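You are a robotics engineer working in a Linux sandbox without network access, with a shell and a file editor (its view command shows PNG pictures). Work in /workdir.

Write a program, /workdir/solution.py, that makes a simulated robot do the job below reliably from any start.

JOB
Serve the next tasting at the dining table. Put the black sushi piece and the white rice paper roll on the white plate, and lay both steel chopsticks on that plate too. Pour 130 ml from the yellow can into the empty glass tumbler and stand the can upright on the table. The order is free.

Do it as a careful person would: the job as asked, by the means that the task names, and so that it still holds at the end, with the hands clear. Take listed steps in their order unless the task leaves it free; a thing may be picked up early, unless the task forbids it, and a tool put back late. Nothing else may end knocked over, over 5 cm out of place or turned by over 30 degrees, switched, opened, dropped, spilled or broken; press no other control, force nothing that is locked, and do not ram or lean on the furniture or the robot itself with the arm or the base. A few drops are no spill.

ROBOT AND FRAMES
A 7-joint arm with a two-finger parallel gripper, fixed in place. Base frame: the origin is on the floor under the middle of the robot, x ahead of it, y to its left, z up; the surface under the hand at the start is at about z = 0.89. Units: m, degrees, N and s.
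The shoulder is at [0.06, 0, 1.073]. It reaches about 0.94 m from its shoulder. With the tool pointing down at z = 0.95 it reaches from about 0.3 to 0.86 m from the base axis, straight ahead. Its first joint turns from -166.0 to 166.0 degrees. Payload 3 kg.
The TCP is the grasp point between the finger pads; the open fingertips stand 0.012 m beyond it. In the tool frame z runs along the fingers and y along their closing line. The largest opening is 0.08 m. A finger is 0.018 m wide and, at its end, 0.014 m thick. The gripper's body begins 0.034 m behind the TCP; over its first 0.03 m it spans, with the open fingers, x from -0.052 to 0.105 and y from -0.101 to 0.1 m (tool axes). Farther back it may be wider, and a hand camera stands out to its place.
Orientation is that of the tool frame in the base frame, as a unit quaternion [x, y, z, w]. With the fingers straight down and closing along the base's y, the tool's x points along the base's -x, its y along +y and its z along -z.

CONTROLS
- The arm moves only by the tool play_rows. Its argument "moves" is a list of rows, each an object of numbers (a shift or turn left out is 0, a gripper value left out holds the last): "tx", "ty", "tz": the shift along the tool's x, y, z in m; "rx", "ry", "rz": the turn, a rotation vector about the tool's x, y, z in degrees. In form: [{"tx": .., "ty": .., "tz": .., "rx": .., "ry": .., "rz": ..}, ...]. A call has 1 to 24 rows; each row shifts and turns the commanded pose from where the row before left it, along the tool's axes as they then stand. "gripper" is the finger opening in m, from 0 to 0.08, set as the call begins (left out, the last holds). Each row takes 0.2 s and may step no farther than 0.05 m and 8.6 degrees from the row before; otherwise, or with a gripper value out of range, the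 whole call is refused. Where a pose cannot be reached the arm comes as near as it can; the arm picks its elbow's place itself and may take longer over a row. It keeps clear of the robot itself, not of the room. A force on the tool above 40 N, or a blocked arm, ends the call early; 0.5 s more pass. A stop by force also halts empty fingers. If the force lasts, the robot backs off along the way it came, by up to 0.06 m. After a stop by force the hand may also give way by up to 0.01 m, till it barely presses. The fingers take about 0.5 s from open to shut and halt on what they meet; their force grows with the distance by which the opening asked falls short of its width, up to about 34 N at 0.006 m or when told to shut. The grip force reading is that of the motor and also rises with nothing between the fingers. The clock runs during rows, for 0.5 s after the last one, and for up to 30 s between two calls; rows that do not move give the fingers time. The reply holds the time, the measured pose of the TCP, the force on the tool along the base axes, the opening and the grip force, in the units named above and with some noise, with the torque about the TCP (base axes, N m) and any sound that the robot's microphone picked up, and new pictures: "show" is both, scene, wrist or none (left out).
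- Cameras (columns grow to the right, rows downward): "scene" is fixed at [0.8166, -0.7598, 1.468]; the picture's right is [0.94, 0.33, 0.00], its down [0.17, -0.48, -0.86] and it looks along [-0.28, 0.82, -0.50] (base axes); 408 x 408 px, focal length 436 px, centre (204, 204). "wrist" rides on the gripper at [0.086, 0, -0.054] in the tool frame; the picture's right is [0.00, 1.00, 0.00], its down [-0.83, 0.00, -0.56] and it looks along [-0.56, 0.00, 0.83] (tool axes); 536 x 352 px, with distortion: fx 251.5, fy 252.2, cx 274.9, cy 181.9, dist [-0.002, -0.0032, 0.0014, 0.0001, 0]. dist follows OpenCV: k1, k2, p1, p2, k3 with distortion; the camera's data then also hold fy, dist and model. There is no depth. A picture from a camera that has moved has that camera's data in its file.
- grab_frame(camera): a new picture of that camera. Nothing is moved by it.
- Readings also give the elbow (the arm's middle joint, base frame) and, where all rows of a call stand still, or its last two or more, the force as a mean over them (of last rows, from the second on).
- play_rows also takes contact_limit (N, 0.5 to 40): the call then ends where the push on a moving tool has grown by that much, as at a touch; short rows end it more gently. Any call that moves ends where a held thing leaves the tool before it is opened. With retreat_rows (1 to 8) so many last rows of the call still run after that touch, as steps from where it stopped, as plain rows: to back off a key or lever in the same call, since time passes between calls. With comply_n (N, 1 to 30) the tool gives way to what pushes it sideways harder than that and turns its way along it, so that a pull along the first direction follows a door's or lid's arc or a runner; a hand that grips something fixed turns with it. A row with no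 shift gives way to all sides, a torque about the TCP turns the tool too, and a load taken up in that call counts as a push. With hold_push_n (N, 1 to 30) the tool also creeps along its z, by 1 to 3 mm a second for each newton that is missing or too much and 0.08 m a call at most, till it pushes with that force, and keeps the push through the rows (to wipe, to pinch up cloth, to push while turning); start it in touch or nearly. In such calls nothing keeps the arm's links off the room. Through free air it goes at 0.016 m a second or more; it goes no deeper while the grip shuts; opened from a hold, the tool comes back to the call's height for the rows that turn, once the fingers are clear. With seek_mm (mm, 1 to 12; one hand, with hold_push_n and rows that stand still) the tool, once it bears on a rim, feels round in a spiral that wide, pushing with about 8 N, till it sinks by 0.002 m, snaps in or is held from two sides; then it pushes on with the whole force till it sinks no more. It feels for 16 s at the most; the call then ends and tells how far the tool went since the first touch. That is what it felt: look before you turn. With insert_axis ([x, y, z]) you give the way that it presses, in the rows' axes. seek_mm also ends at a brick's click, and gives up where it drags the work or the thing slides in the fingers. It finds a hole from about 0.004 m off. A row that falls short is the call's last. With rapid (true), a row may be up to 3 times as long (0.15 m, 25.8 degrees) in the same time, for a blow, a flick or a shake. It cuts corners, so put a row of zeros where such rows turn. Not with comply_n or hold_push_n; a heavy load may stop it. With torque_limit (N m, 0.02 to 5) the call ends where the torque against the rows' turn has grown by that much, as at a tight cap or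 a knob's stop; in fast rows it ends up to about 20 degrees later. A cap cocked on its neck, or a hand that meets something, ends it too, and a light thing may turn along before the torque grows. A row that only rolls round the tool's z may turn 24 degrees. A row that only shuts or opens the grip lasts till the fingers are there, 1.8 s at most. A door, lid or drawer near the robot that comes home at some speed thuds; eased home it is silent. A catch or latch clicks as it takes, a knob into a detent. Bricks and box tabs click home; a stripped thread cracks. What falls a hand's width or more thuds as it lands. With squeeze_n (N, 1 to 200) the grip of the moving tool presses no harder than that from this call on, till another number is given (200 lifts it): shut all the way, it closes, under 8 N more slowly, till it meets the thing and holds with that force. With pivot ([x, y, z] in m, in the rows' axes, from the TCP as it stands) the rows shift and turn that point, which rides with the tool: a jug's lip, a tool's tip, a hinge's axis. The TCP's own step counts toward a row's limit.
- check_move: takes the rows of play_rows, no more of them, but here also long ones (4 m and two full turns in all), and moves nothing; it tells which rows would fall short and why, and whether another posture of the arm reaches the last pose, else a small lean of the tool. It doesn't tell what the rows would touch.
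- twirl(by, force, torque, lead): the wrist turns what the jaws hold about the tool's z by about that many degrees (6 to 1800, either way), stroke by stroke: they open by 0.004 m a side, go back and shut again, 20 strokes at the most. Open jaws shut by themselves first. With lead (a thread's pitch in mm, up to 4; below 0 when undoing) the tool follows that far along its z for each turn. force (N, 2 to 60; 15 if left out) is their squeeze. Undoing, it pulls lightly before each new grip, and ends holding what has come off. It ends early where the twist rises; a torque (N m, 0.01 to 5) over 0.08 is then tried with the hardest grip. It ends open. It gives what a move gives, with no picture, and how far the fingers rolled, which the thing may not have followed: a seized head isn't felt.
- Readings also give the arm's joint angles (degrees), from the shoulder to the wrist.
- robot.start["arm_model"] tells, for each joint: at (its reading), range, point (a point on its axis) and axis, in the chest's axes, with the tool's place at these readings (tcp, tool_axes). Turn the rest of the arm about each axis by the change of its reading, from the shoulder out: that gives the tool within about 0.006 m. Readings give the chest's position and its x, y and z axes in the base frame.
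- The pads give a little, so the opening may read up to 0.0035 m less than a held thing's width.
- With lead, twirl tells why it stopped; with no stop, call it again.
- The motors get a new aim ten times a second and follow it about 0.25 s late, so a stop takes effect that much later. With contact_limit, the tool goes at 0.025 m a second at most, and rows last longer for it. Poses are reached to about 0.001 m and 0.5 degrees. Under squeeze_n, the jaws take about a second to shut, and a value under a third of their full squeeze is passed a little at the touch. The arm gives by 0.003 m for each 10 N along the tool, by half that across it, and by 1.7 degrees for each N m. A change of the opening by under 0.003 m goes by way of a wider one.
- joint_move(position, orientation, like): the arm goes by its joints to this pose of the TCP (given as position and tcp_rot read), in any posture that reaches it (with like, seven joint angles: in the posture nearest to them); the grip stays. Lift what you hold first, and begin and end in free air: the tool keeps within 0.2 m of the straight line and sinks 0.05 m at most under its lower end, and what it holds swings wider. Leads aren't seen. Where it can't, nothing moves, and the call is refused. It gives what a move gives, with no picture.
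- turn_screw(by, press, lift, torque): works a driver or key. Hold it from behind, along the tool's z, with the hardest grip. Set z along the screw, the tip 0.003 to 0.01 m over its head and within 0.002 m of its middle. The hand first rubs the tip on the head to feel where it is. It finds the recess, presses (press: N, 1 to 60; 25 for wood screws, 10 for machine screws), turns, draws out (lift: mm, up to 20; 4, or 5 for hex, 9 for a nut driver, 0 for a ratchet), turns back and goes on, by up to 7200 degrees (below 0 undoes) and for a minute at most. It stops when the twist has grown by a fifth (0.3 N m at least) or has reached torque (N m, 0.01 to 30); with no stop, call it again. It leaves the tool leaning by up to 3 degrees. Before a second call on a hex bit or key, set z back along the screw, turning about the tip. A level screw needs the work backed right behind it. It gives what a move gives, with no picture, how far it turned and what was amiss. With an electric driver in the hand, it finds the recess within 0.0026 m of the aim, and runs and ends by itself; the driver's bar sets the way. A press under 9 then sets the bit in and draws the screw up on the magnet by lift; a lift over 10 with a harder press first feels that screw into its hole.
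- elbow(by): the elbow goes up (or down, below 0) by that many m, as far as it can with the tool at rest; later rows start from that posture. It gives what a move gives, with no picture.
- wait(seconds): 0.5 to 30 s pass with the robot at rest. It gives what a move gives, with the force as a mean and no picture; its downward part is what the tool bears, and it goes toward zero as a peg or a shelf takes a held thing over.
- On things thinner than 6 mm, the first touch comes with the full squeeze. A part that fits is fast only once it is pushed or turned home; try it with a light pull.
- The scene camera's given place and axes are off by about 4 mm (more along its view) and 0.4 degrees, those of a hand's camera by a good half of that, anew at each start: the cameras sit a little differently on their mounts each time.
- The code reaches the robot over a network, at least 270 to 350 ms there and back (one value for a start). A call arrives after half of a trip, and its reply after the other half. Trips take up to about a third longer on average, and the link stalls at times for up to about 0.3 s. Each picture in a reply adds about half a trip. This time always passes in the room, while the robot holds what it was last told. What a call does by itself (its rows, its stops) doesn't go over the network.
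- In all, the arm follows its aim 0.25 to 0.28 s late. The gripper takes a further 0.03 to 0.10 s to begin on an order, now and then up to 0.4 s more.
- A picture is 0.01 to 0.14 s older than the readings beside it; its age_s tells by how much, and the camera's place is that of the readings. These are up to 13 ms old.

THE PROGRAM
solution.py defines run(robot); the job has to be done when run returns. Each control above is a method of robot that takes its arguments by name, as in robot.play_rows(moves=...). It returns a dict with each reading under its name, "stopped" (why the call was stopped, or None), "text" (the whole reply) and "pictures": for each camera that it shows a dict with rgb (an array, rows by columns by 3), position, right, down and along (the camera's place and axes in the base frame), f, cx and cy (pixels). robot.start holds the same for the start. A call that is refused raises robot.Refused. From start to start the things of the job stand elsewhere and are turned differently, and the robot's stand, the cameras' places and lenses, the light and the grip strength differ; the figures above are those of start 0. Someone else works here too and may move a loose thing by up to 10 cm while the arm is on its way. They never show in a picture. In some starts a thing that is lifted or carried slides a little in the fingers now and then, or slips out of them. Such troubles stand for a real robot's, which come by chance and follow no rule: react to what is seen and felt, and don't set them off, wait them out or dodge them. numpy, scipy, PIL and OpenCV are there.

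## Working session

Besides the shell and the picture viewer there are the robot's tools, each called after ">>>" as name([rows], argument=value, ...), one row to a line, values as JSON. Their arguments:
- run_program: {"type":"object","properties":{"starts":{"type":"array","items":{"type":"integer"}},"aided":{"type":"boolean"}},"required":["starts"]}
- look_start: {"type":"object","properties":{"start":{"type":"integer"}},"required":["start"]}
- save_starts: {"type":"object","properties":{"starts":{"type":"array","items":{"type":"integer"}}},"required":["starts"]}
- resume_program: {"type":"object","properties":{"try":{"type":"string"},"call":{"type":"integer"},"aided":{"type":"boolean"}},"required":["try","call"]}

Start 0 reads:
t: 0.0
position: [0.3675, 0.2889, 1.2475]
tcp_rot: [0.0, 1.0, 0.0, 0.0]
ft_force: [0.6, -0.1, -0.4]
wrist_torque: [0.02, -0.01, 0.04]
gripper_width: 0.08
finger_force: 0.0
joint angles: [38.5, -24.3, 3.7, 117.7, 1.5, 86.6, 41.8]
elbow: [0.016, -0.0304, 1.3968]
chest position: [-0.0001, -0.0001, 1.0731]
chest axes: [[1.0, 0.0, 0.0], [0.0, 1.0, 0.0], [0.0, 0.0, 1.0]]
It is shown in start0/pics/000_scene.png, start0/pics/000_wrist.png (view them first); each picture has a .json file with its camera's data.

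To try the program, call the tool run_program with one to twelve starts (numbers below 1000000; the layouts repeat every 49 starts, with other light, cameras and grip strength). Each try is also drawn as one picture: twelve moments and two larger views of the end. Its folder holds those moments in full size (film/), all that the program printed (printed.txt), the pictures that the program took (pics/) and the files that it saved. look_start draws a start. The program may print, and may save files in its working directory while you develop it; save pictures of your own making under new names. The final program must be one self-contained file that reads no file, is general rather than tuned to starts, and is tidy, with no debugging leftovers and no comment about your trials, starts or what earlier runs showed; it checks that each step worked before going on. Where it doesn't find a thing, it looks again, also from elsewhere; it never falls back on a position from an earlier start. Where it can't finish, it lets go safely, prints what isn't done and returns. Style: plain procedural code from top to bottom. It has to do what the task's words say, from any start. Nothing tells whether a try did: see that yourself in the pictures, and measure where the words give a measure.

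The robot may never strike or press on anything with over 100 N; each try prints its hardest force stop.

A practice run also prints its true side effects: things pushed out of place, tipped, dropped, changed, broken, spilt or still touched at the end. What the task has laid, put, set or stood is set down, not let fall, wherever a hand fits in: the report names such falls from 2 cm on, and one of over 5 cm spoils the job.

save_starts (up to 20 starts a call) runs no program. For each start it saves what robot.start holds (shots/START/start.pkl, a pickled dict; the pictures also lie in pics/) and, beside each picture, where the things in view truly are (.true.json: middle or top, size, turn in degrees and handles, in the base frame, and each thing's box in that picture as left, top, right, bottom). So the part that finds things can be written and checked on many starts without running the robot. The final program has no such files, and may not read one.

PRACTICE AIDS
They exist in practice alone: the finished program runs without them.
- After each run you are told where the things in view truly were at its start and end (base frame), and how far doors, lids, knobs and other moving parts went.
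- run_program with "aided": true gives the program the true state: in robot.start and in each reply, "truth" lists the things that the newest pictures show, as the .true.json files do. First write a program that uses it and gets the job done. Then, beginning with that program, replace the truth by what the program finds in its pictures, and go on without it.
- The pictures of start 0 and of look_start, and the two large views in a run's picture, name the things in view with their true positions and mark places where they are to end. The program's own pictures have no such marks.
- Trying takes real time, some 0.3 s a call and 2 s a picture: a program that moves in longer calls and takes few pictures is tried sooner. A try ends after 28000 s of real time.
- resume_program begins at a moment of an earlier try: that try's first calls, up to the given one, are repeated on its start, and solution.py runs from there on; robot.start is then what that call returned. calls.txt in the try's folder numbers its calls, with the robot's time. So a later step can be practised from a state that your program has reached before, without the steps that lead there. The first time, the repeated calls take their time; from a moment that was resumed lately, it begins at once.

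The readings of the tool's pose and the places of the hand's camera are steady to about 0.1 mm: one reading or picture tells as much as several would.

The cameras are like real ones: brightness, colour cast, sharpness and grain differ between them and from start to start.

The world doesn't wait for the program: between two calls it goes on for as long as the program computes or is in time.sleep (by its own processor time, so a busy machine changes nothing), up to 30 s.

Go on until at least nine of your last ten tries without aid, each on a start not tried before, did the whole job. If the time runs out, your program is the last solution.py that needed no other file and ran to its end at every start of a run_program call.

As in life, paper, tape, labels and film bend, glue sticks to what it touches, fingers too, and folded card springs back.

```bash
cd /workdir; ls -laR . | head -50; cat start0/pics/*.json; nproc; free -g; python3 -c "import cv2, scipy, numpy; print(cv2.__version__, scipy.__version__, numpy.__version__)"; pip list 2>/dev/null
```

```text
.:
total 16
drwxr-xr-x  4 agent agent 4096 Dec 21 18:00 .
drwxr-xr-x 22 root  root  4096 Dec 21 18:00 ..
drwxr-xr-x  2 agent agent 4096 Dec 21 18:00 pics
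drwxr-xr-x  3 agent agent 4096 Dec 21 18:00 start0

./pics:
total 8
drwxr-xr-x 2 agent agent 4096 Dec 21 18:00 .
drwxr-xr-x 4 agent agent 4096 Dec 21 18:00 ..

./start0:
total 12
drwxr-xr-x 3 agent agent 4096 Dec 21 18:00 .
drwxr-xr-x 4 agent agent 4096 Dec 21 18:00 ..
drwxr-xr-x 2 agent agent 4096 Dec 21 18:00 pics

./start0/pics:
total 496
drwxr-xr-x 2 agent agent   4096 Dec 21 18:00 .
drwxr-xr-x 3 agent agent   4096 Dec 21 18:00 ..
-rw-r--r-- 1 agent agent    197 Jan  1  1970 000_scene.json
-rw-r--r-- 1 agent agent 239436 Jan  1  1970 000_scene.png
-rw-r--r-- 1 agent agent    269 Jan  1  1970 000_wrist.json
-rw-r--r-- 1 agent agent 249068 Jan  1  1970 000_wrist.png
{"position": [0.8166, -0.7598, 1.468], "right": [0.9443, 0.3291, 0.0], "down": [0.1658, -0.4758, -0.8638], "along": [-0.2843, 0.8157, -0.5038], "f": 435.7, "cx": 204.0, "cy": 204.0, "age_s": 0.051}{"position": [0.2817, 0.2885, 1.302], "right": [0.002, 1.0, 0.0006], "down": [0.827, -0.002, 0.5622], "along": [0.5622, -0.0006, -0.827], "f": 251.5, "cx": 274.9, "cy": 181.9, "fy": 252.2, "dist": [-0.002, -0.0032, 0.0014, 0.0001, 0], "model": "radial", "age_s": 0.038}2
               total        used        free      shared  buff/cache   available
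Mem:               3           0           3           0           0           3
Swap:              0           0           0
4.12.0 1.16.1 2.3.5
```

View /workdir/start0/pics/000_scene.png

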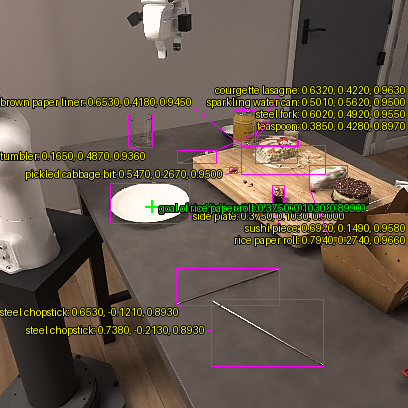

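View /workdir/start0/pics/000_wrist.png

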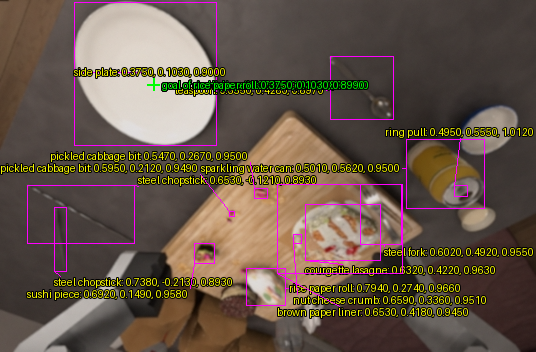

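>>> save_starts(starts=[0,1,2,3,4,5,6,7,8,9,10,11,12,13,14,15,16,17,18,19])

```text
shots/0: start.pkl, pics/000_scene.true.json, pics/000_wrist.true.json
shots/1: start.pkl, pics/000_scene.true.json, pics/000_wrist.true.json
shots/2: start.pkl, pics/000_scene.true.json, pics/000_wrist.true.json
shots/3: start.pkl, pics/000_scene.true.json, pics/000_wrist.true.json
shots/4: start.pkl, pics/000_scene.true.json, pics/000_wrist.true.json
shots/5: start.pkl, pics/000_scene.true.json, pics/000_wrist.true.json
shots/6: start.pkl, pics/000_scene.true.json, pics/000_wrist.true.json
shots/7: start.pkl, pics/000_scene.true.json, pics/000_wrist.true.json
shots/8: start.pkl, pics/000_scene.true.json, pics/000_wrist.true.json
shots/9: start.pkl, pics/000_scene.true.json, pics/000_wrist.true.json
shots/10: start.pkl, pics/000_scene.true.json, pics/000_wrist.true.json
shots/11: start.pkl, pics/000_scene.true.json, pics/000_wrist.true.json
shots/12: start.pkl, pics/000_scene.true.json, pics/000_wrist.true.json
shots/13: start.pkl, pics/000_scene.true.json, pics/000_wrist.true.json
shots/14: start.pkl, pics/000_scene.true.json, pics/000_wrist.true.json
shots/15: start.pkl, pics/000_scene.true.json, pics/000_wrist.true.json
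shots/16: start.pkl, pics/000_scene.true.json, pics/000_wrist.true.json
shots/17: start.pkl, pics/000_scene.true.json, pics/000_wrist.true.json
shots/18: start.pkl, pics/000_scene.true.json, pics/000_wrist.true.json
shots/19: start.pkl, pics/000_scene.true.json, pics/000_wrist.true.json
```

>>> save_starts(starts=[20,21,22,23,24,25,26,27,28,29,30,31,32,33,34])

```text
shots/20: start.pkl, pics/000_scene.true.json, pics/000_wrist.true.json
shots/21: start.pkl, pics/000_scene.true.json, pics/000_wrist.true.json
shots/22: start.pkl, pics/000_scene.true.json, pics/000_wrist.true.json
shots/23: start.pkl, pics/000_scene.true.json, pics/000_wrist.true.json
shots/24: start.pkl, pics/000_scene.true.json, pics/000_wrist.true.json
shots/25: start.pkl, pics/000_scene.true.json, pics/000_wrist.true.json
shots/26: start.pkl, pics/000_scene.true.json, pics/000_wrist.true.json
shots/27: start.pkl, pics/000_scene.true.json, pics/000_wrist.true.json
shots/28: start.pkl, pics/000_scene.true.json, pics/000_wrist.true.json
shots/29: start.pkl, pics/000_scene.true.json, pics/000_wrist.true.json
shots/30: start.pkl, pics/000_scene.true.json, pics/000_wrist.true.json
shots/31: start.pkl, pics/000_scene.true.json, pics/000_wrist.true.json
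shots/32: start.pkl, pics/000_scene.true.json, pics/000_wrist.true.json
shots/33: start.pkl, pics/000_scene.true.json, pics/000_wrist.true.json
shots/34: start.pkl, pics/000_scene.true.json, pics/000_wrist.true.json
```

```bash
cd /workdir; mkdir -p dev; python3 -c "
import sys; print(sys.executable, sys.path)
import os
for p in sys.path:
    if 'site' in p: print(os.listdir(p))
"
cat > dev/mont.py <<'E'
import cv2,sys,numpy as np
def mont(files,out,cols,scale=1.0,labels=None):
    ims=[]
    for i,f in enumerate(files):
        im=cv2.imread(f) if isinstance(f,str) else f
        im=cv2.resize(im,None,fx=scale,fy=scale,interpolation=cv2.INTER_CUBIC if scale>1 else cv2.INTER_AREA)
        if labels: cv2.putText(im,str(labels[i]),(3,14),0,0.5,(0,255,255),1)
        ims.append(im)
    h=max(i.shape[0] for i in ims); w=max(i.shape[1] for i in ims)
    rows=(len(ims)+cols-1)//cols
    M=np.zeros((rows*h,cols*w,3),np.uint8)
    for i,im in enumerate(ims):
        M[i//cols*h:i//cols*h+im.shape[0],i%cols*w:i%cols*w+im.shape[1]]=im
    cv2.imwrite(out,M)
E
python3 -c "
import sys; sys.path.insert(0,'dev')
from mont import mont
mont([f'shots/{i}/pics/000_scene.png' for i in range(12)],'dev/m1.png',4,1,list(range(12)))
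mont([f'shots/{i}/pics/000_wrist.png' for i in range(12)],'dev/m2.png',3,1,list(range(12)))
"
```

```text
['numpy.libs', 'mujoco', 'glfw', 'absl', 'numpy', 'mujoco.libs', 'pyopengl-3.1.10.dist-info', 'scipy', 'scipy-1.16.1.dist-info', 'pillow-12.3.0.dist-info', 'fsspec-2024.12.0.dist-info', 'fsspec', 'numpy-2.3.5.dist-info', 'importlib_resources', 'absl_py-2.2.2.dist-info', 'etils', 'glfw-2.10.0.dist-info', 'OpenGL', 'zipp', 'mujoco-3.10.0.dist-info', '__pycache__', 'PIL', 'pillow.libs', 'etils-1.12.0.dist-info', 'typing_extensions-4.15.0.dist-info', 'typing_extensions.py', 'importlib_resources-6.4.4.dist-info', 'zipp-3.21.0.dist-info', 'scipy.libs']
```

View /workdir/dev/m1.png

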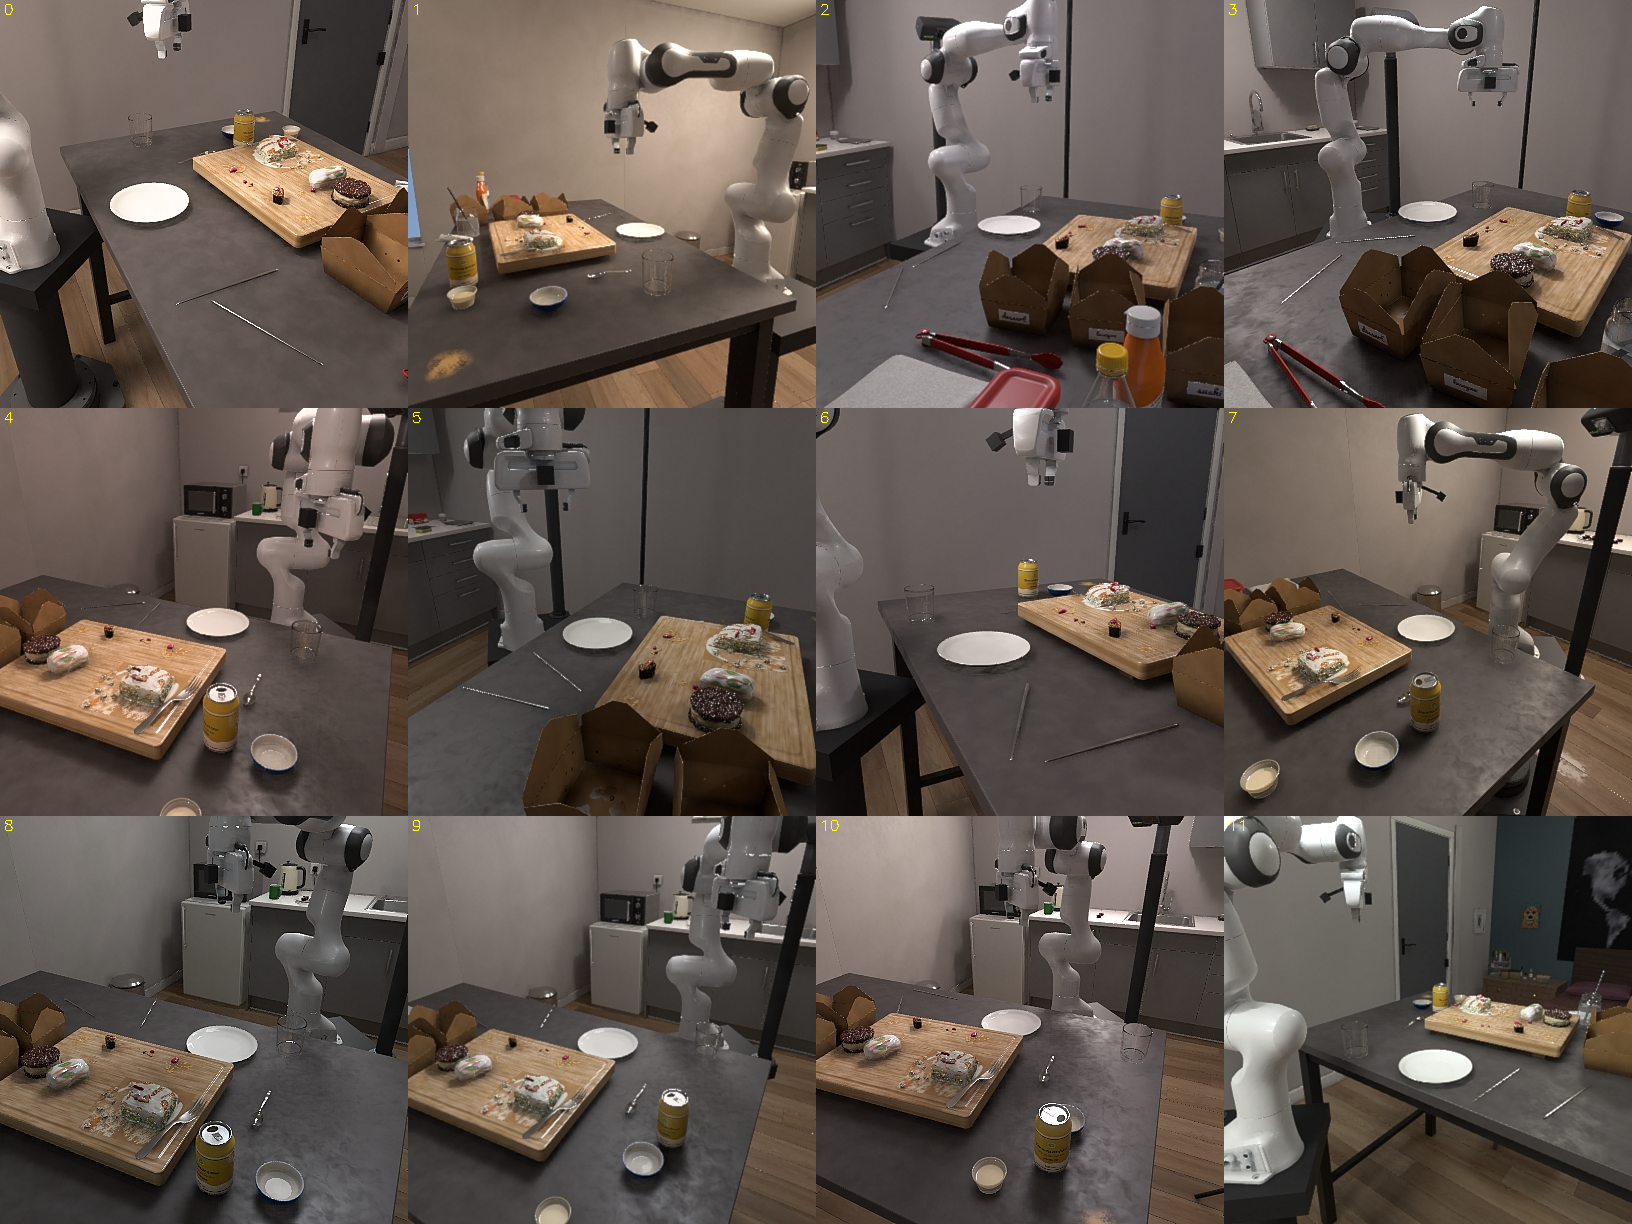

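View /workdir/dev/m2.png

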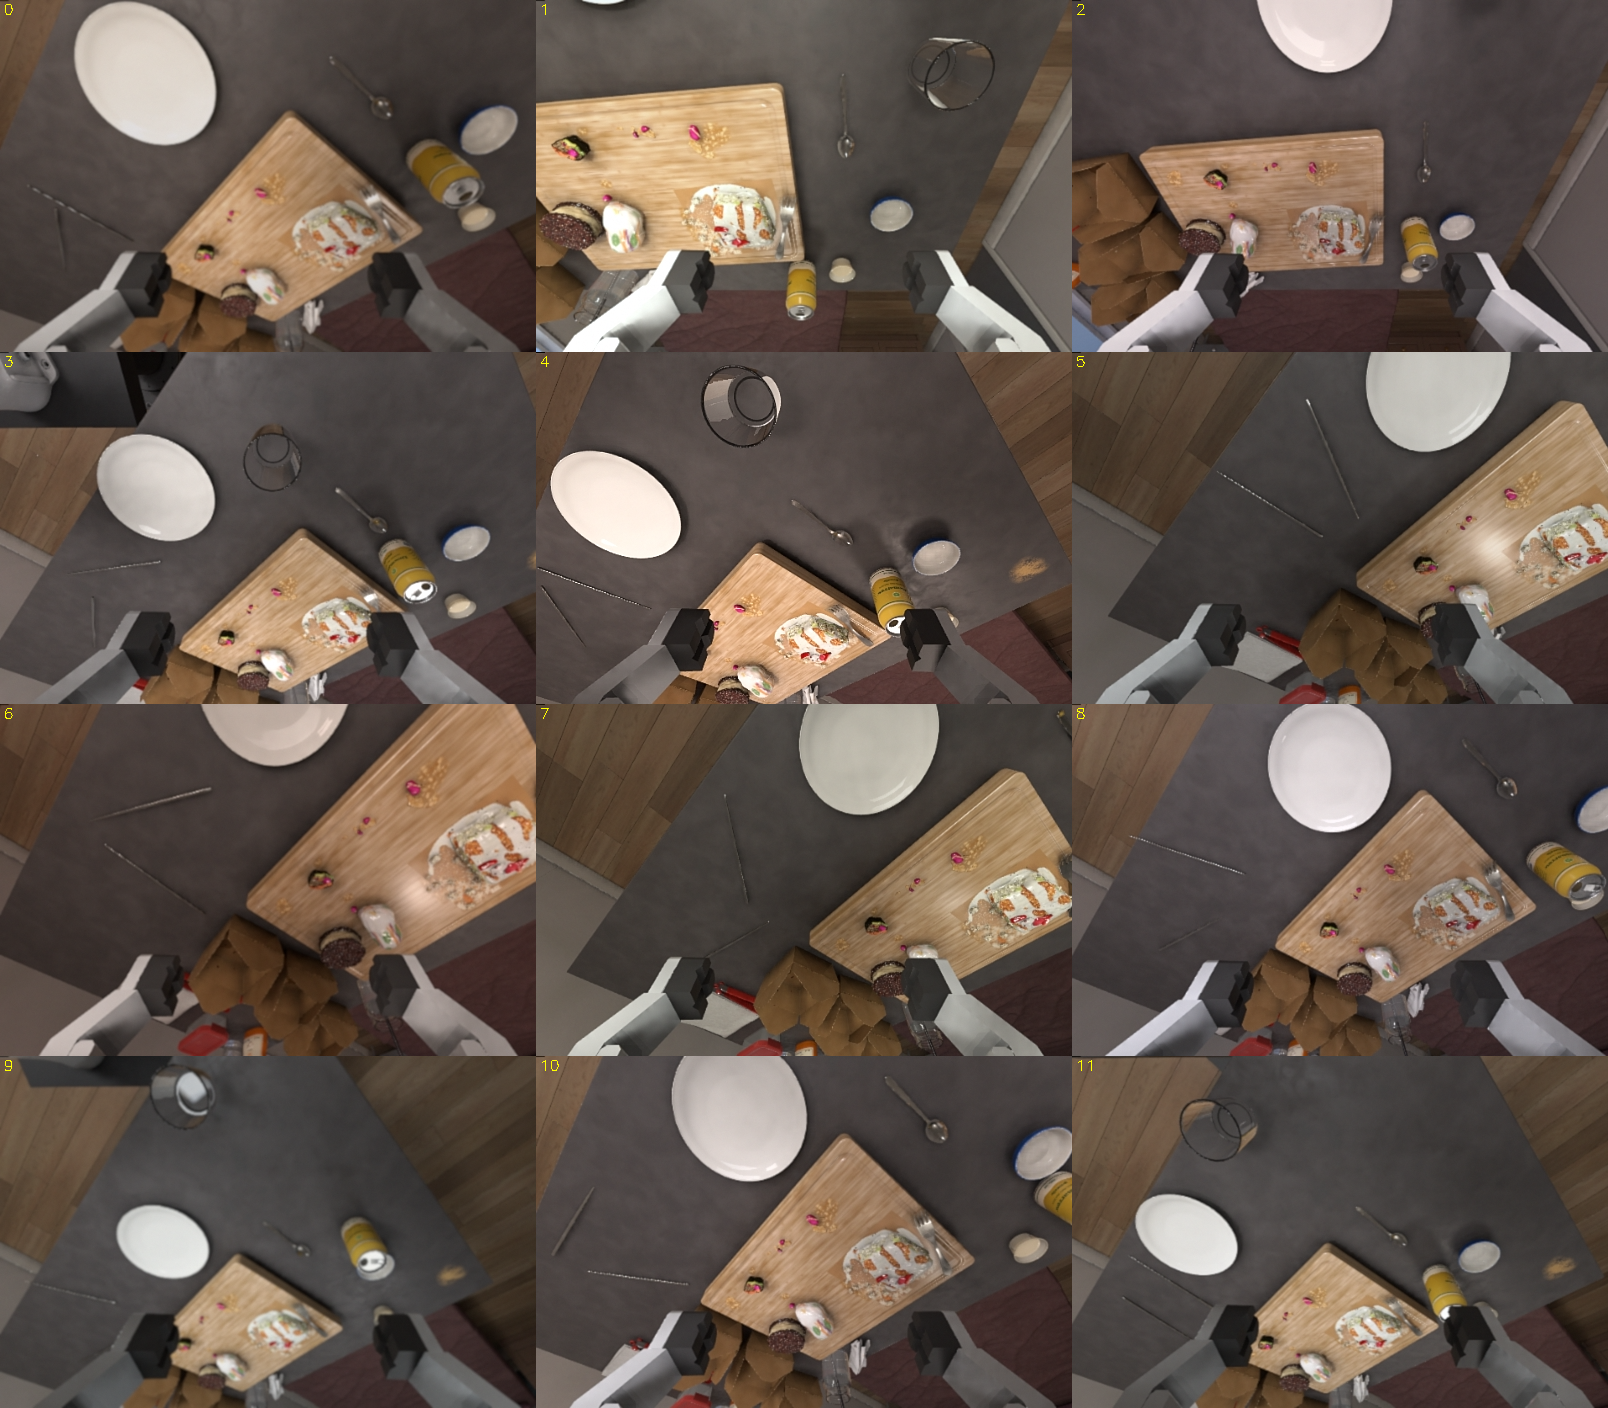

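```bash
cd /workdir; cat > dev/base.py <<'E'
import numpy as np, cv2, pickle
from scipy.spatial.transform import Rotation as Rot
np.set_printoptions(precision=4,suppress=True,linewidth=160)
S={}
def pose():
    r=S['r']; return np.array(r['position']),Rot.from_quat(r['tcp_rot']).as_matrix()
def call(name,**k):
    r=getattr(S['robot'],name)(**k)
    if 'position' in r: S['r']=r
    if r.get('stopped'): print('STOP',name,r['stopped'])
    return r
def down(yaw):
    return Rot.from_euler('z',yaw,degrees=True).as_matrix()@np.diag([-1.,1,-1])
def rows_to(p0,R0,p1,R1,step=0.04,turn=7.0):
    rv=Rot.from_matrix(R0.T@R1).as_rotvec()
    n=max(1,int(np.ceil(max(np.linalg.norm(p1-p0)/step,np.degrees(np.linalg.norm(rv))/turn))))
    rows=[]
    for i in range(n):
        R=R0@Rot.from_rotvec(rv*i/n).as_matrix()
        t=R.T@(p1-p0)/n; r=np.degrees(rv)/n
        rows.append(dict(zip(('tx','ty','tz','rx','ry','rz'),map(float,(*t,*r)))))
    return rows
def move(p,R=None,step=0.04,turn=7.0,**k):
    p0,R0=pose()
    rows=rows_to(p0,R0,np.array(p,float),R0 if R is None else R,step,turn)
    for i in range(0,len(rows),24):
        r=call('play_rows',moves=rows[i:i+24],**k)
        if r['stopped']: break
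    return r
def things(r):
    return r['truth']
LOG=[]
def snap(tag,cam='wrist'):
    r=S['robot'].grab_frame(camera=cam)
    LOG.append((tag,r['pictures'][cam],pose(),r.get('truth')))
    return r
def dump():
    pickle.dump(LOG,open('log.pkl','wb'))
E
cat dev/base.py > solution.py; cat >> solution.py <<'E'
def run(robot):
    S['robot']=robot; S['r']=robot.start
    T=robot.start['truth']; print(type(T), str(T)[:600])
    if isinstance(T,dict): T=sum([v if isinstance(v,list) else v.get('things',[]) for v in T.values() if not isinstance(v,float)],[])
    P={t['name']:np.array(t['centre']) for t in T}
    for s in (0.5,0.5,0.5,2,2,2,2,5,5,5,5,15,15,30,30):
        r=call('wait',seconds=s); print(s,r['t'],r['ft_force'],r['wrist_torque'])
    print(r['text'])
    for n,h in (('sparkling water can',1.08),('tumbler',1.08),('side plate',1.03),('steel chopstick',0.98),('sushi piece',1.03),('rice paper roll',1.05)):
        c=P[n]; a=np.degrees(np.arctan2(c[1],c[0])); u=np.array([c[0],c[1],0])/np.hypot(*c[:2])
        p=np.array([c[0],c[1],h])-0.02*u
        p0,R0=pose(); move([p0[0],p0[1],1.15]); move([p[0],p[1],1.15],down(a)); r=move(p,down(a))
        print(n,p,r['text'])
        r=snap(n); 
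        if n=='tumbler': print(r.keys(), r['text'])
    r=call('wait',seconds=5); print(r['ft_force'],r['wrist_torque'])
    print(robot.check_move(moves=[{'tx':-0.3}]))
    dump()
E
```

```text
(no output)
```

>>> run_program(starts=[0], aided=true)

```text
start 0: the program ran to its end; ended at 177 s after 41 calls; force stops 0; side effects: none; picture: runs/003_start0/film.png
truly, at the start (base frame, m): steel chopstick middle [0.653, -0.121, 0.893], turned -135.0 degrees; side plate middle [0.375, 0.103, 0.9], turned -51.0 degrees; steel chopstick middle [0.738, -0.213, 0.893], turned -21.0 degrees; sushi piece middle [0.692, 0.149, 0.958]; rice paper roll middle [0.794, 0.274, 0.966]; sparkling water can middle [0.501, 0.562, 0.95], turned -130.0 degrees; tumbler middle [0.165, 0.487, 0.936], turned 109.0 degrees; pickled cabbage bit middle [0.547, 0.267, 0.95], turned -45.0 degrees; ring pull middle [0.495, 0.555, 1.012], turned to 16.0 degrees (shut 0.0, open 80.0); pickled cabbage bit middle [0.595, 0.212, 0.949], turned -45.0 degrees; teaspoon middle [0.385, 0.428, 0.897], turned 51.0 degrees; courgette lasagne middle [0.632, 0.422, 0.963]; nut cheese crumb middle [0.659, 0.336, 0.951], turned -45.0 degrees; steel fork middle [0.602, 0.492, 0.955], turned 34.0 degrees; brown paper liner middle [0.653, 0.418, 0.945]
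truly, at the end (base frame, m): steel chopstick middle [0.653, -0.121, 0.893], turned -135.0 degrees; side plate middle [0.375, 0.103, 0.9], turned -51.0 degrees; steel chopstick middle [0.738, -0.213, 0.893], turned -21.0 degrees; sushi piece middle [0.692, 0.149, 0.958]; rice paper roll middle [0.794, 0.274, 0.966]; sparkling water can middle [0.501, 0.562, 0.95], turned -130.0 degrees; tumbler middle [0.165, 0.487, 0.936], turned 109.0 degrees; dining table top [0.73, 0.164, 0.89], turned -45.0 degrees; pickled cabbage bit middle [0.765, 0.222, 0.951], turned -45.0 degrees; chocolate cookie sandwich middle [0.854, 0.207, 0.965]; nut cheese crumb middle [0.722, 0.348, 0.949], turned -45.0 degrees; bamboo serving board middle [0.703, 0.302, 0.917], turned -40.0 degrees; nut cheese crumb middle [0.695, 0.338, 0.948], turned -45.0 degrees; nut cheese crumb middle [0.711, 0.357, 0.949], turned -45.0 degrees; nut cheese crumb middle [0.734, 0.394, 0.95], turned -45.0 degrees; nut cheese crumb middle [0.659, 0.336, 0.951], turned -45.0 degrees
truly, parts that move: ring pull turns from 0 (shut) to 80 (open) degrees: 16 at the start, 16 to 16 on the way, 16 at the end; dessert takeaway box front flap turns from 0 (shut) to 100 (open) degrees: 100 at the start, 100 to 100 on the way, 100 at the end; dessert takeaway box left flap turns from 0 (shut) to 100 (open) degrees: 88 at the start, 88 to 88 on the way, 88 at the end; dessert takeaway box right flap turns from 0 (shut) to 100 (open) degrees: 104 at the start, 104 to 104 on the way, 104 at the end; dessert takeaway box back flap turns from 0 (shut) to 100 (open) degrees: 86 at the start, 86 to 86 on the way, 86 at the end; lasagne takeaway box left flap turns from 0 (shut) to 100 (open) degrees: 90 at the start, 90 to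 90 on the way, 90 at the end
0.0 degrees; no clear posture reaches the last pose from here)', 'truth': [{'name': 'steel chopstick', 'centre': [0.653, -0.121, 0.893], 'size': [0.23, 0.006, 0.005], 'yaw': -135.0, 'tilt': 0, 'foot_top_z': [0.89, 0.895]}, {'name': 'side plate', 'centre': [0.375, 0.103, 0.9], 'size': [0.2, 0.197, 0.02], 'yaw': -51.0, 'tilt': 0, 'foot_top_z': [0.89, 0.91]}, {'name': 'steel chopstick', 'centre': [0.738, -0.213, 0.893], 'size': [0.23, 0.006, 0.005], 'yaw': -21.0, 'tilt': 0, 'foot_top_z': [0.89, 0.895]}, {'name': 'sushi piece', 'centre': [0.692, 0.149, 0.958], 'corners': [[0.698, 0.166, 0.959], [0.679, 0.162, 0.969], [0.686, 0.134, 0.966], [0.701, 0.13, 0.956]], 'top_z': 0.976}, {'name': 'rice paper roll', 'centre': [0.794, 0.274, 0.966], 'corners': [[0.812, 0.313, 0.964], [0.749, 0.27, 0.963], [0.764, 0.231, 0.962], [0.836, 0.278, 0.959]], 'top_z': 0.992}, {'name': 'sparkling water can', 'centre': [0.501, 0.562, 0.95], 'size': [0.066, 0.064, 0.12], 'yaw': -130.0, 'tilt': 0, 'foot_top_z': [0.89, 1.01]}, {'name': 'tumbler', 'centre': [0.165, 0.487, 0.936], 'size': [0.08, 0.078, 0.092], 'yaw': 109.0, 'tilt': 0, 'foot_top_z': [0.89, 0.982]}, {'name': 'dining table', 'top': [0.73, 0.164, 0.89], 'size': [1.4, 0.825], 'yaw': -45.0}, {'name': 'pickled cabbage bit', 'centre': [0.765, 0.222, 0.951], 'size': [0.012, 0.012, 0.012], 'yaw': -45.0, 'tilt': 0, 'foot_top_z': [0.945, 0.957]}, {'name': 'chocolate cookie sandwich', 'centre': [0.854, 0.207, 0.965], 'corners': [[0.886, 0.238, 0.953], [0.811, 0.216, 0.952], [0.835, 0.169, 0.981], [0.892, 0.187, 0.952]], 'top_z': 0.987}, {'name': 'nut cheese crumb', 'centre': [0.722, 0.348, 0.949], 'size': [0.009, 0.012, 0.008], 'yaw': -45.0, 'tilt': 8, 'foot_top_z': [0.944, 0.954]}, {'name': 'bamboo serving board', 'centre':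 [0.703, 0.302, 0.917], 'size': [0.462, 0.36, 0.055], 'yaw': -40.0, 'tilt': 0, 'foot_top_z': [0.89, 0.945]}, {'name': 'nut cheese crumb', 'centre': [0.695, 0.338, 0.948], 'size': [0.011, 0.011, 0.006], 'yaw': -45.0, 'tilt': 1, 'foot_top_z': [0.945, 0.951]}, {'name': 'nut cheese crumb', 'centre': [0.711, 0.357, 0.949], 'size': [0.013, 0.013, 0.008], 'yaw': -45.0, 'tilt': 0, 'foot_top_z': [0.945, 0.953]}, {'name': 'nut cheese crumb', 'centre': [0.734, 0.394, 0.95], 'size': [0.016, 0.013, 0.009], 'yaw': -45.0, 'tilt': 1, 'foot_top_z': [0.945, 0.954]}, {'name': 'nut cheese crumb', 'centre': [0.659, 0.336, 0.951], 'size': [0.018, 0.016, 0.011], 'yaw': -45.0, 'tilt': 0, 'foot_top_z': [0.945, 0.956]}], 'pictures': {}}
```

```bash
cd /workdir; ls -R runs/003_start0 | head -50; cut -c1-500 runs/003_start0/printed.txt; cat runs/003_start0/calls.txt | cut -c1-200 | head -50; python3 -c "
import sys,glob; sys.path.insert(0,'dev')
from mont import mont
f=sorted(glob.glob('runs/003_start0/pics/*wrist.png'))[-6:]
mont(f,'dev/m1.png',2,1.7)
"
```

```text
runs/003_start0:
calls.txt
film
film.png
log.pkl
pics
printed.txt
solution.py

runs/003_start0/film:
00_0s.png
01_7s.png
02_21s.png
03_27s.png
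04_33s.png
05_55s.png
06_71s.png
07_133s.png
08_142s.png
09_150s.png
10_170s.png
11_177s.png

runs/003_start0/pics:
000_scene.json
000_scene.png
000_wrist.json
000_wrist.png
029_wrist.json
029_wrist.png
034_wrist.json
034_wrist.png
039_wrist.json
039_wrist.png
043_wrist.json
043_wrist.png
048_wrist.json
048_wrist.png
053_wrist.json
053_wrist.png
<class 'list'> [{'name': 'steel chopstick', 'centre': [0.653, -0.121, 0.893], 'size': [0.23, 0.006, 0.005], 'yaw': -135.0, 'tilt': 0, 'foot_top_z': [0.89, 0.895]}, {'name': 'side plate', 'centre': [0.375, 0.103, 0.9], 'size': [0.2, 0.197, 0.02], 'yaw': -51.0, 'tilt': 0, 'foot_top_z': [0.89, 0.91]}, {'name': 'steel chopstick', 'centre': [0.738, -0.213, 0.893], 'size': [0.23, 0.006, 0.005], 'yaw': -21.0, 'tilt': 0, 'foot_top_z': [0.89, 0.895]}, {'name': 'sushi piece', 'centre': [0.692, 0.149, 0.95
0.5 1.2 [-0.3, 0.0, 0.3] [0.0, -0.01, -0.03]
0.5 2.6 [0.0, -0.1, 0.2] [0.02, 0.02, -0.01]
0.5 4.0 [0.3, -1.1, 0.7] [0.02, 0.01, 0.05]
2 6.8 [0.0, -0.5, -0.6] [0.0, -0.02, 0.01]
2 9.7 [1.6, -0.2, 0.1] [-0.04, 0.02, -0.02]
2 12.6 [-0.4, -0.4, 0.7] [0.02, -0.01, 0.0]
2 15.4 [-0.4, -0.9, 0.4] [-0.01, -0.03, -0.07]
5 21.3 [0.7, -0.3, -0.7] [0.01, 0.01, 0.01]
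5 27.1 [-0.1, 0.0, -0.5] [0.03, 0.0, 0.01]
5 33.0 [-0.1, 0.3, -0.4] [0.0, -0.01, 0.01]
5 38.9 [0.1, 0.3, -0.7] [0.01, 0.02, -0.03]
15 54.8 [0.8, -0.7, 0.5] [0.01, -0.02, 0.0]
15 70.6 [-0.8, -0.4, 0.1] [-0.01, 0.0, -0.01]
30 101.5 [0.2, 0.0, 0.6] [0.01, 0.01, 0.04]
30 132.4 [0.2, 1.6, 0.5] [0.02, 0.02, 0.0]
t: 132.4
position: [0.3675, 0.2889, 1.2475]
tcp_rot: [0.0, 1.0, 0.0, 0.0]
ft_force: [0.2, 1.6, 0.5]
mean force: [0.0, 0.0, -0.03]
wrist_torque: [0.02, 0.02, 0.0]
gripper_width: 0.08
finger_force: 0.0
joint angles: [38.5, -24.3, 3.7, 117.7, 1.5, 86.6, 41.8]
elbow: [0.016, -0.0304, 1.3968]
chest position: [-0.0001, -0.0001, 1.0731]
chest axes: [[1.0, 0.0, 0.0], [0.0, 1.0, 0.0], [0.0, 0.0, 1.0]]
sparkling water can [0.4877 0.5471 1.08  ] t: 137.6
position: [0.489, 0.5475, 1.0815]
tcp_rot: [-0.41, 0.912, 0.002, 0.001]
ft_force: [-1.1, -0.2, 0.8]
wrist_torque: [-0.03, 0.0, -0.01]
gripper_width: 0.08
finger_force: 0.0
joint angles: [43.5, 26.9, 10.9, 80.0, -5.0, 73.3, 6.2]
elbow: [0.2056, 0.1604, 1.3173]
joints allow a turn about the tool's z of: [120.0, -230.0]
chest position: [-0.0002, -0.0002, 1.0731]
chest axes: [[1.0, 0.0, 0.0001], [0.0, 1.0, 0.0001], [-0.0001, -0.0001, 1.0]]
tumbler [0.1586 0.4681 1.08  ] t: 143.4
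position: [0.1581, 0.4683, 1.0802]
tcp_rot: [-0.583, 0.813, 0.0, -0.001]
ft_force: [0.3, 0.0, 0.2]
wrist_torque: [-0.01, 0.0, 0.01]
gripper_width: 0.08
finger_force: 0.0
joint angles: [55.7, -13.0, 21.3, 130.7, 5.5, 61.6, 2.6]
elbow: [0.0362, 0.0186, 1.3972]
joints allow a turn about the tool's z of: [120.0, -210.0]
chest position: [-0.0001, -0.0001, 1.0731]
chest axes: [[1.0, 0.0, 0.0], [0.0, 1.0, 0.0], [0.0, 0.0, 1.0]]
dict_keys(['stopped', 'text', 'taken', 'truth', 'pictures']) taken
side plate [0.3557 0.0977 1.03  ] t: 150.2
position: [0.3569, 0.097, 1.0296]
tcp_rot: [-0.132, 0.991, -0.002, 0.0]
ft_force: [0.8, -0.6, 0.1]
wrist_torque: [0.0, -0.01, -0.02]
gripper_width: 0.08
finger_force: 0.2
joint angles: [26.6, -41.8, -8.5, 162.5, -6.8, 59.3, 8.5]
elbow: [-0.0679, -0.0775, 1.3623]
joints allow a turn about the tool's z of: [140.0, -260.0]
chest position: [0.0, -0.0001, 1.0731]
chest axes: [[1.0, 0.0, -0.0001], [0.0, 1.0, -0.0001], [0.0001, 0.0001, 1.0]]
steel chopstick [ 0.7188 -0.2075  0.98  ] t: 157.7
position: [0.7202, -0.2059, 0.9795]
tcp_rot: [0.141, 0.99, -0.001, -0.001]
ft_force: [-0.5, 0.5, 0.5]
wrist_torque: [0.01, -0.02, -0.03]
gripper_width: 0.08
finger_force: 0.1
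joint angles: [6.1, 33.4, -29.2, 89.2, 17.5, 62.2, -11.1]
elbow: [0.2987, -0.0139, 1.2985]
joints allow a turn about the tool's z of: [140.0, -210.0]
chest position: [-0.0002, -0.0001, 1.0731]
chest axes: [[1.0, 0.0, 0.0001], [0.0, 1.0, 0.0], [-0.0001, 0.0, 1.0]]
sushi piece [0.6724 0.1448 1.03  ] t: 164.4
position: [0.6724, 0.1433, 1.0306]
tcp_rot: [-0.106, 0.994, 0.002, 0.0]
ft_force: [0.6, 0.3, 0.0]
wrist_torque: [0.04, -0.04, 0.01]
gripper_width: 0.08
finger_force: 0.0
joint angles: [31.4, 16.8, -20.2, 103.5, 6.8, 60.9, -3.4]
elbow: [0.216, 0.0625, 1.3531]
joints allow a turn about the tool's z of: [150.0, -210.0]
chest position: [-0.0001, -0.0001, 1.0731]
chest axes: [[1.0, 0.0, 0.0], [0.0, 1.0, 0.0], [0.0, 0.0, 1.0]]
rice paper roll [0.7751 0.2675 1.05  ] t: 170.3
position: [0.7748, 0.2681, 1.0505]
tcp_rot: [-0.164, 0.986, -0.002, -0.003]
ft_force: [0.4, -0.5, 0.1]
wrist_torque: [-0.03, 0.0, -0.04]
gripper_width: 0.08
finger_force: 0.1
joint angles: [25.6, 46.4, -9.4, 52.3, 6.7, 82.1, -0.8]
elbow: [0.3231, 0.1095, 1.2303]
joints allow a turn about the tool's z of: [130.0, -220.0]
chest position: [0.0, -0.0001, 1.0731]
chest axes: [[1.0, 0.0, -0.0001], [0.0, 1.0, 0.0], [0.0001, 0.0, 1.0]]
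[0.1, 0.7, -0.4] [-0.02, 0.02, 0.0]
{'stopped': None, 'text': 'would fall short: row 1 (row 1: the arm is stretched; short by 0.281 m and 0.0 degrees; no clear posture reaches the last pose from here)', 'would fall short': 'row 1 (row 1: the arm is stretched; short by 0.281 m and 0.0 degrees; no clear posture reaches the last pose from here)', 'truth': [{'name': 'steel chopstick', 'centre': [0.653, -0.121, 0.893], 'size': [0.23, 0.006, 0.005], 'yaw': -135.0, 'tilt': 0, 'foot_top_z': [0.89, 0.895]}, {'name': 'side plate', 'centre':
1 1.2 s wait
2 2.6 s wait
3 4.0 s wait
4 6.8 s wait
5 9.7 s wait
6 12.6 s wait
7 15.4 s wait
8 21.3 s wait
9 27.1 s wait
10 33.0 s wait
11 38.9 s wait
12 54.8 s wait
13 70.6 s wait
14 101.5 s wait
15 132.4 s wait
16 133.9 s play_rows
17 136.3 s play_rows
18 137.6 s play_rows
19 138.0 s grab_frame
20 139.4 s play_rows
21 142.1 s play_rows
22 143.4 s play_rows
23 143.8 s grab_frame
24 145.2 s play_rows
25 148.6 s play_rows
26 150.2 s play_rows
27 150.6 s grab_frame
28 152.4 s play_rows
29 155.8 s play_rows
30 157.7 s play_rows
31 158.0 s grab_frame
32 160.1 s play_rows
33 162.7 s play_rows
34 164.4 s play_rows
35 164.8 s grab_frame
36 166.4 s play_rows
37 168.5 s play_rows
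38 170.3 s play_rows
39 170.7 s grab_frame
40 176.7 s wait
41 177.1 s check_move
```

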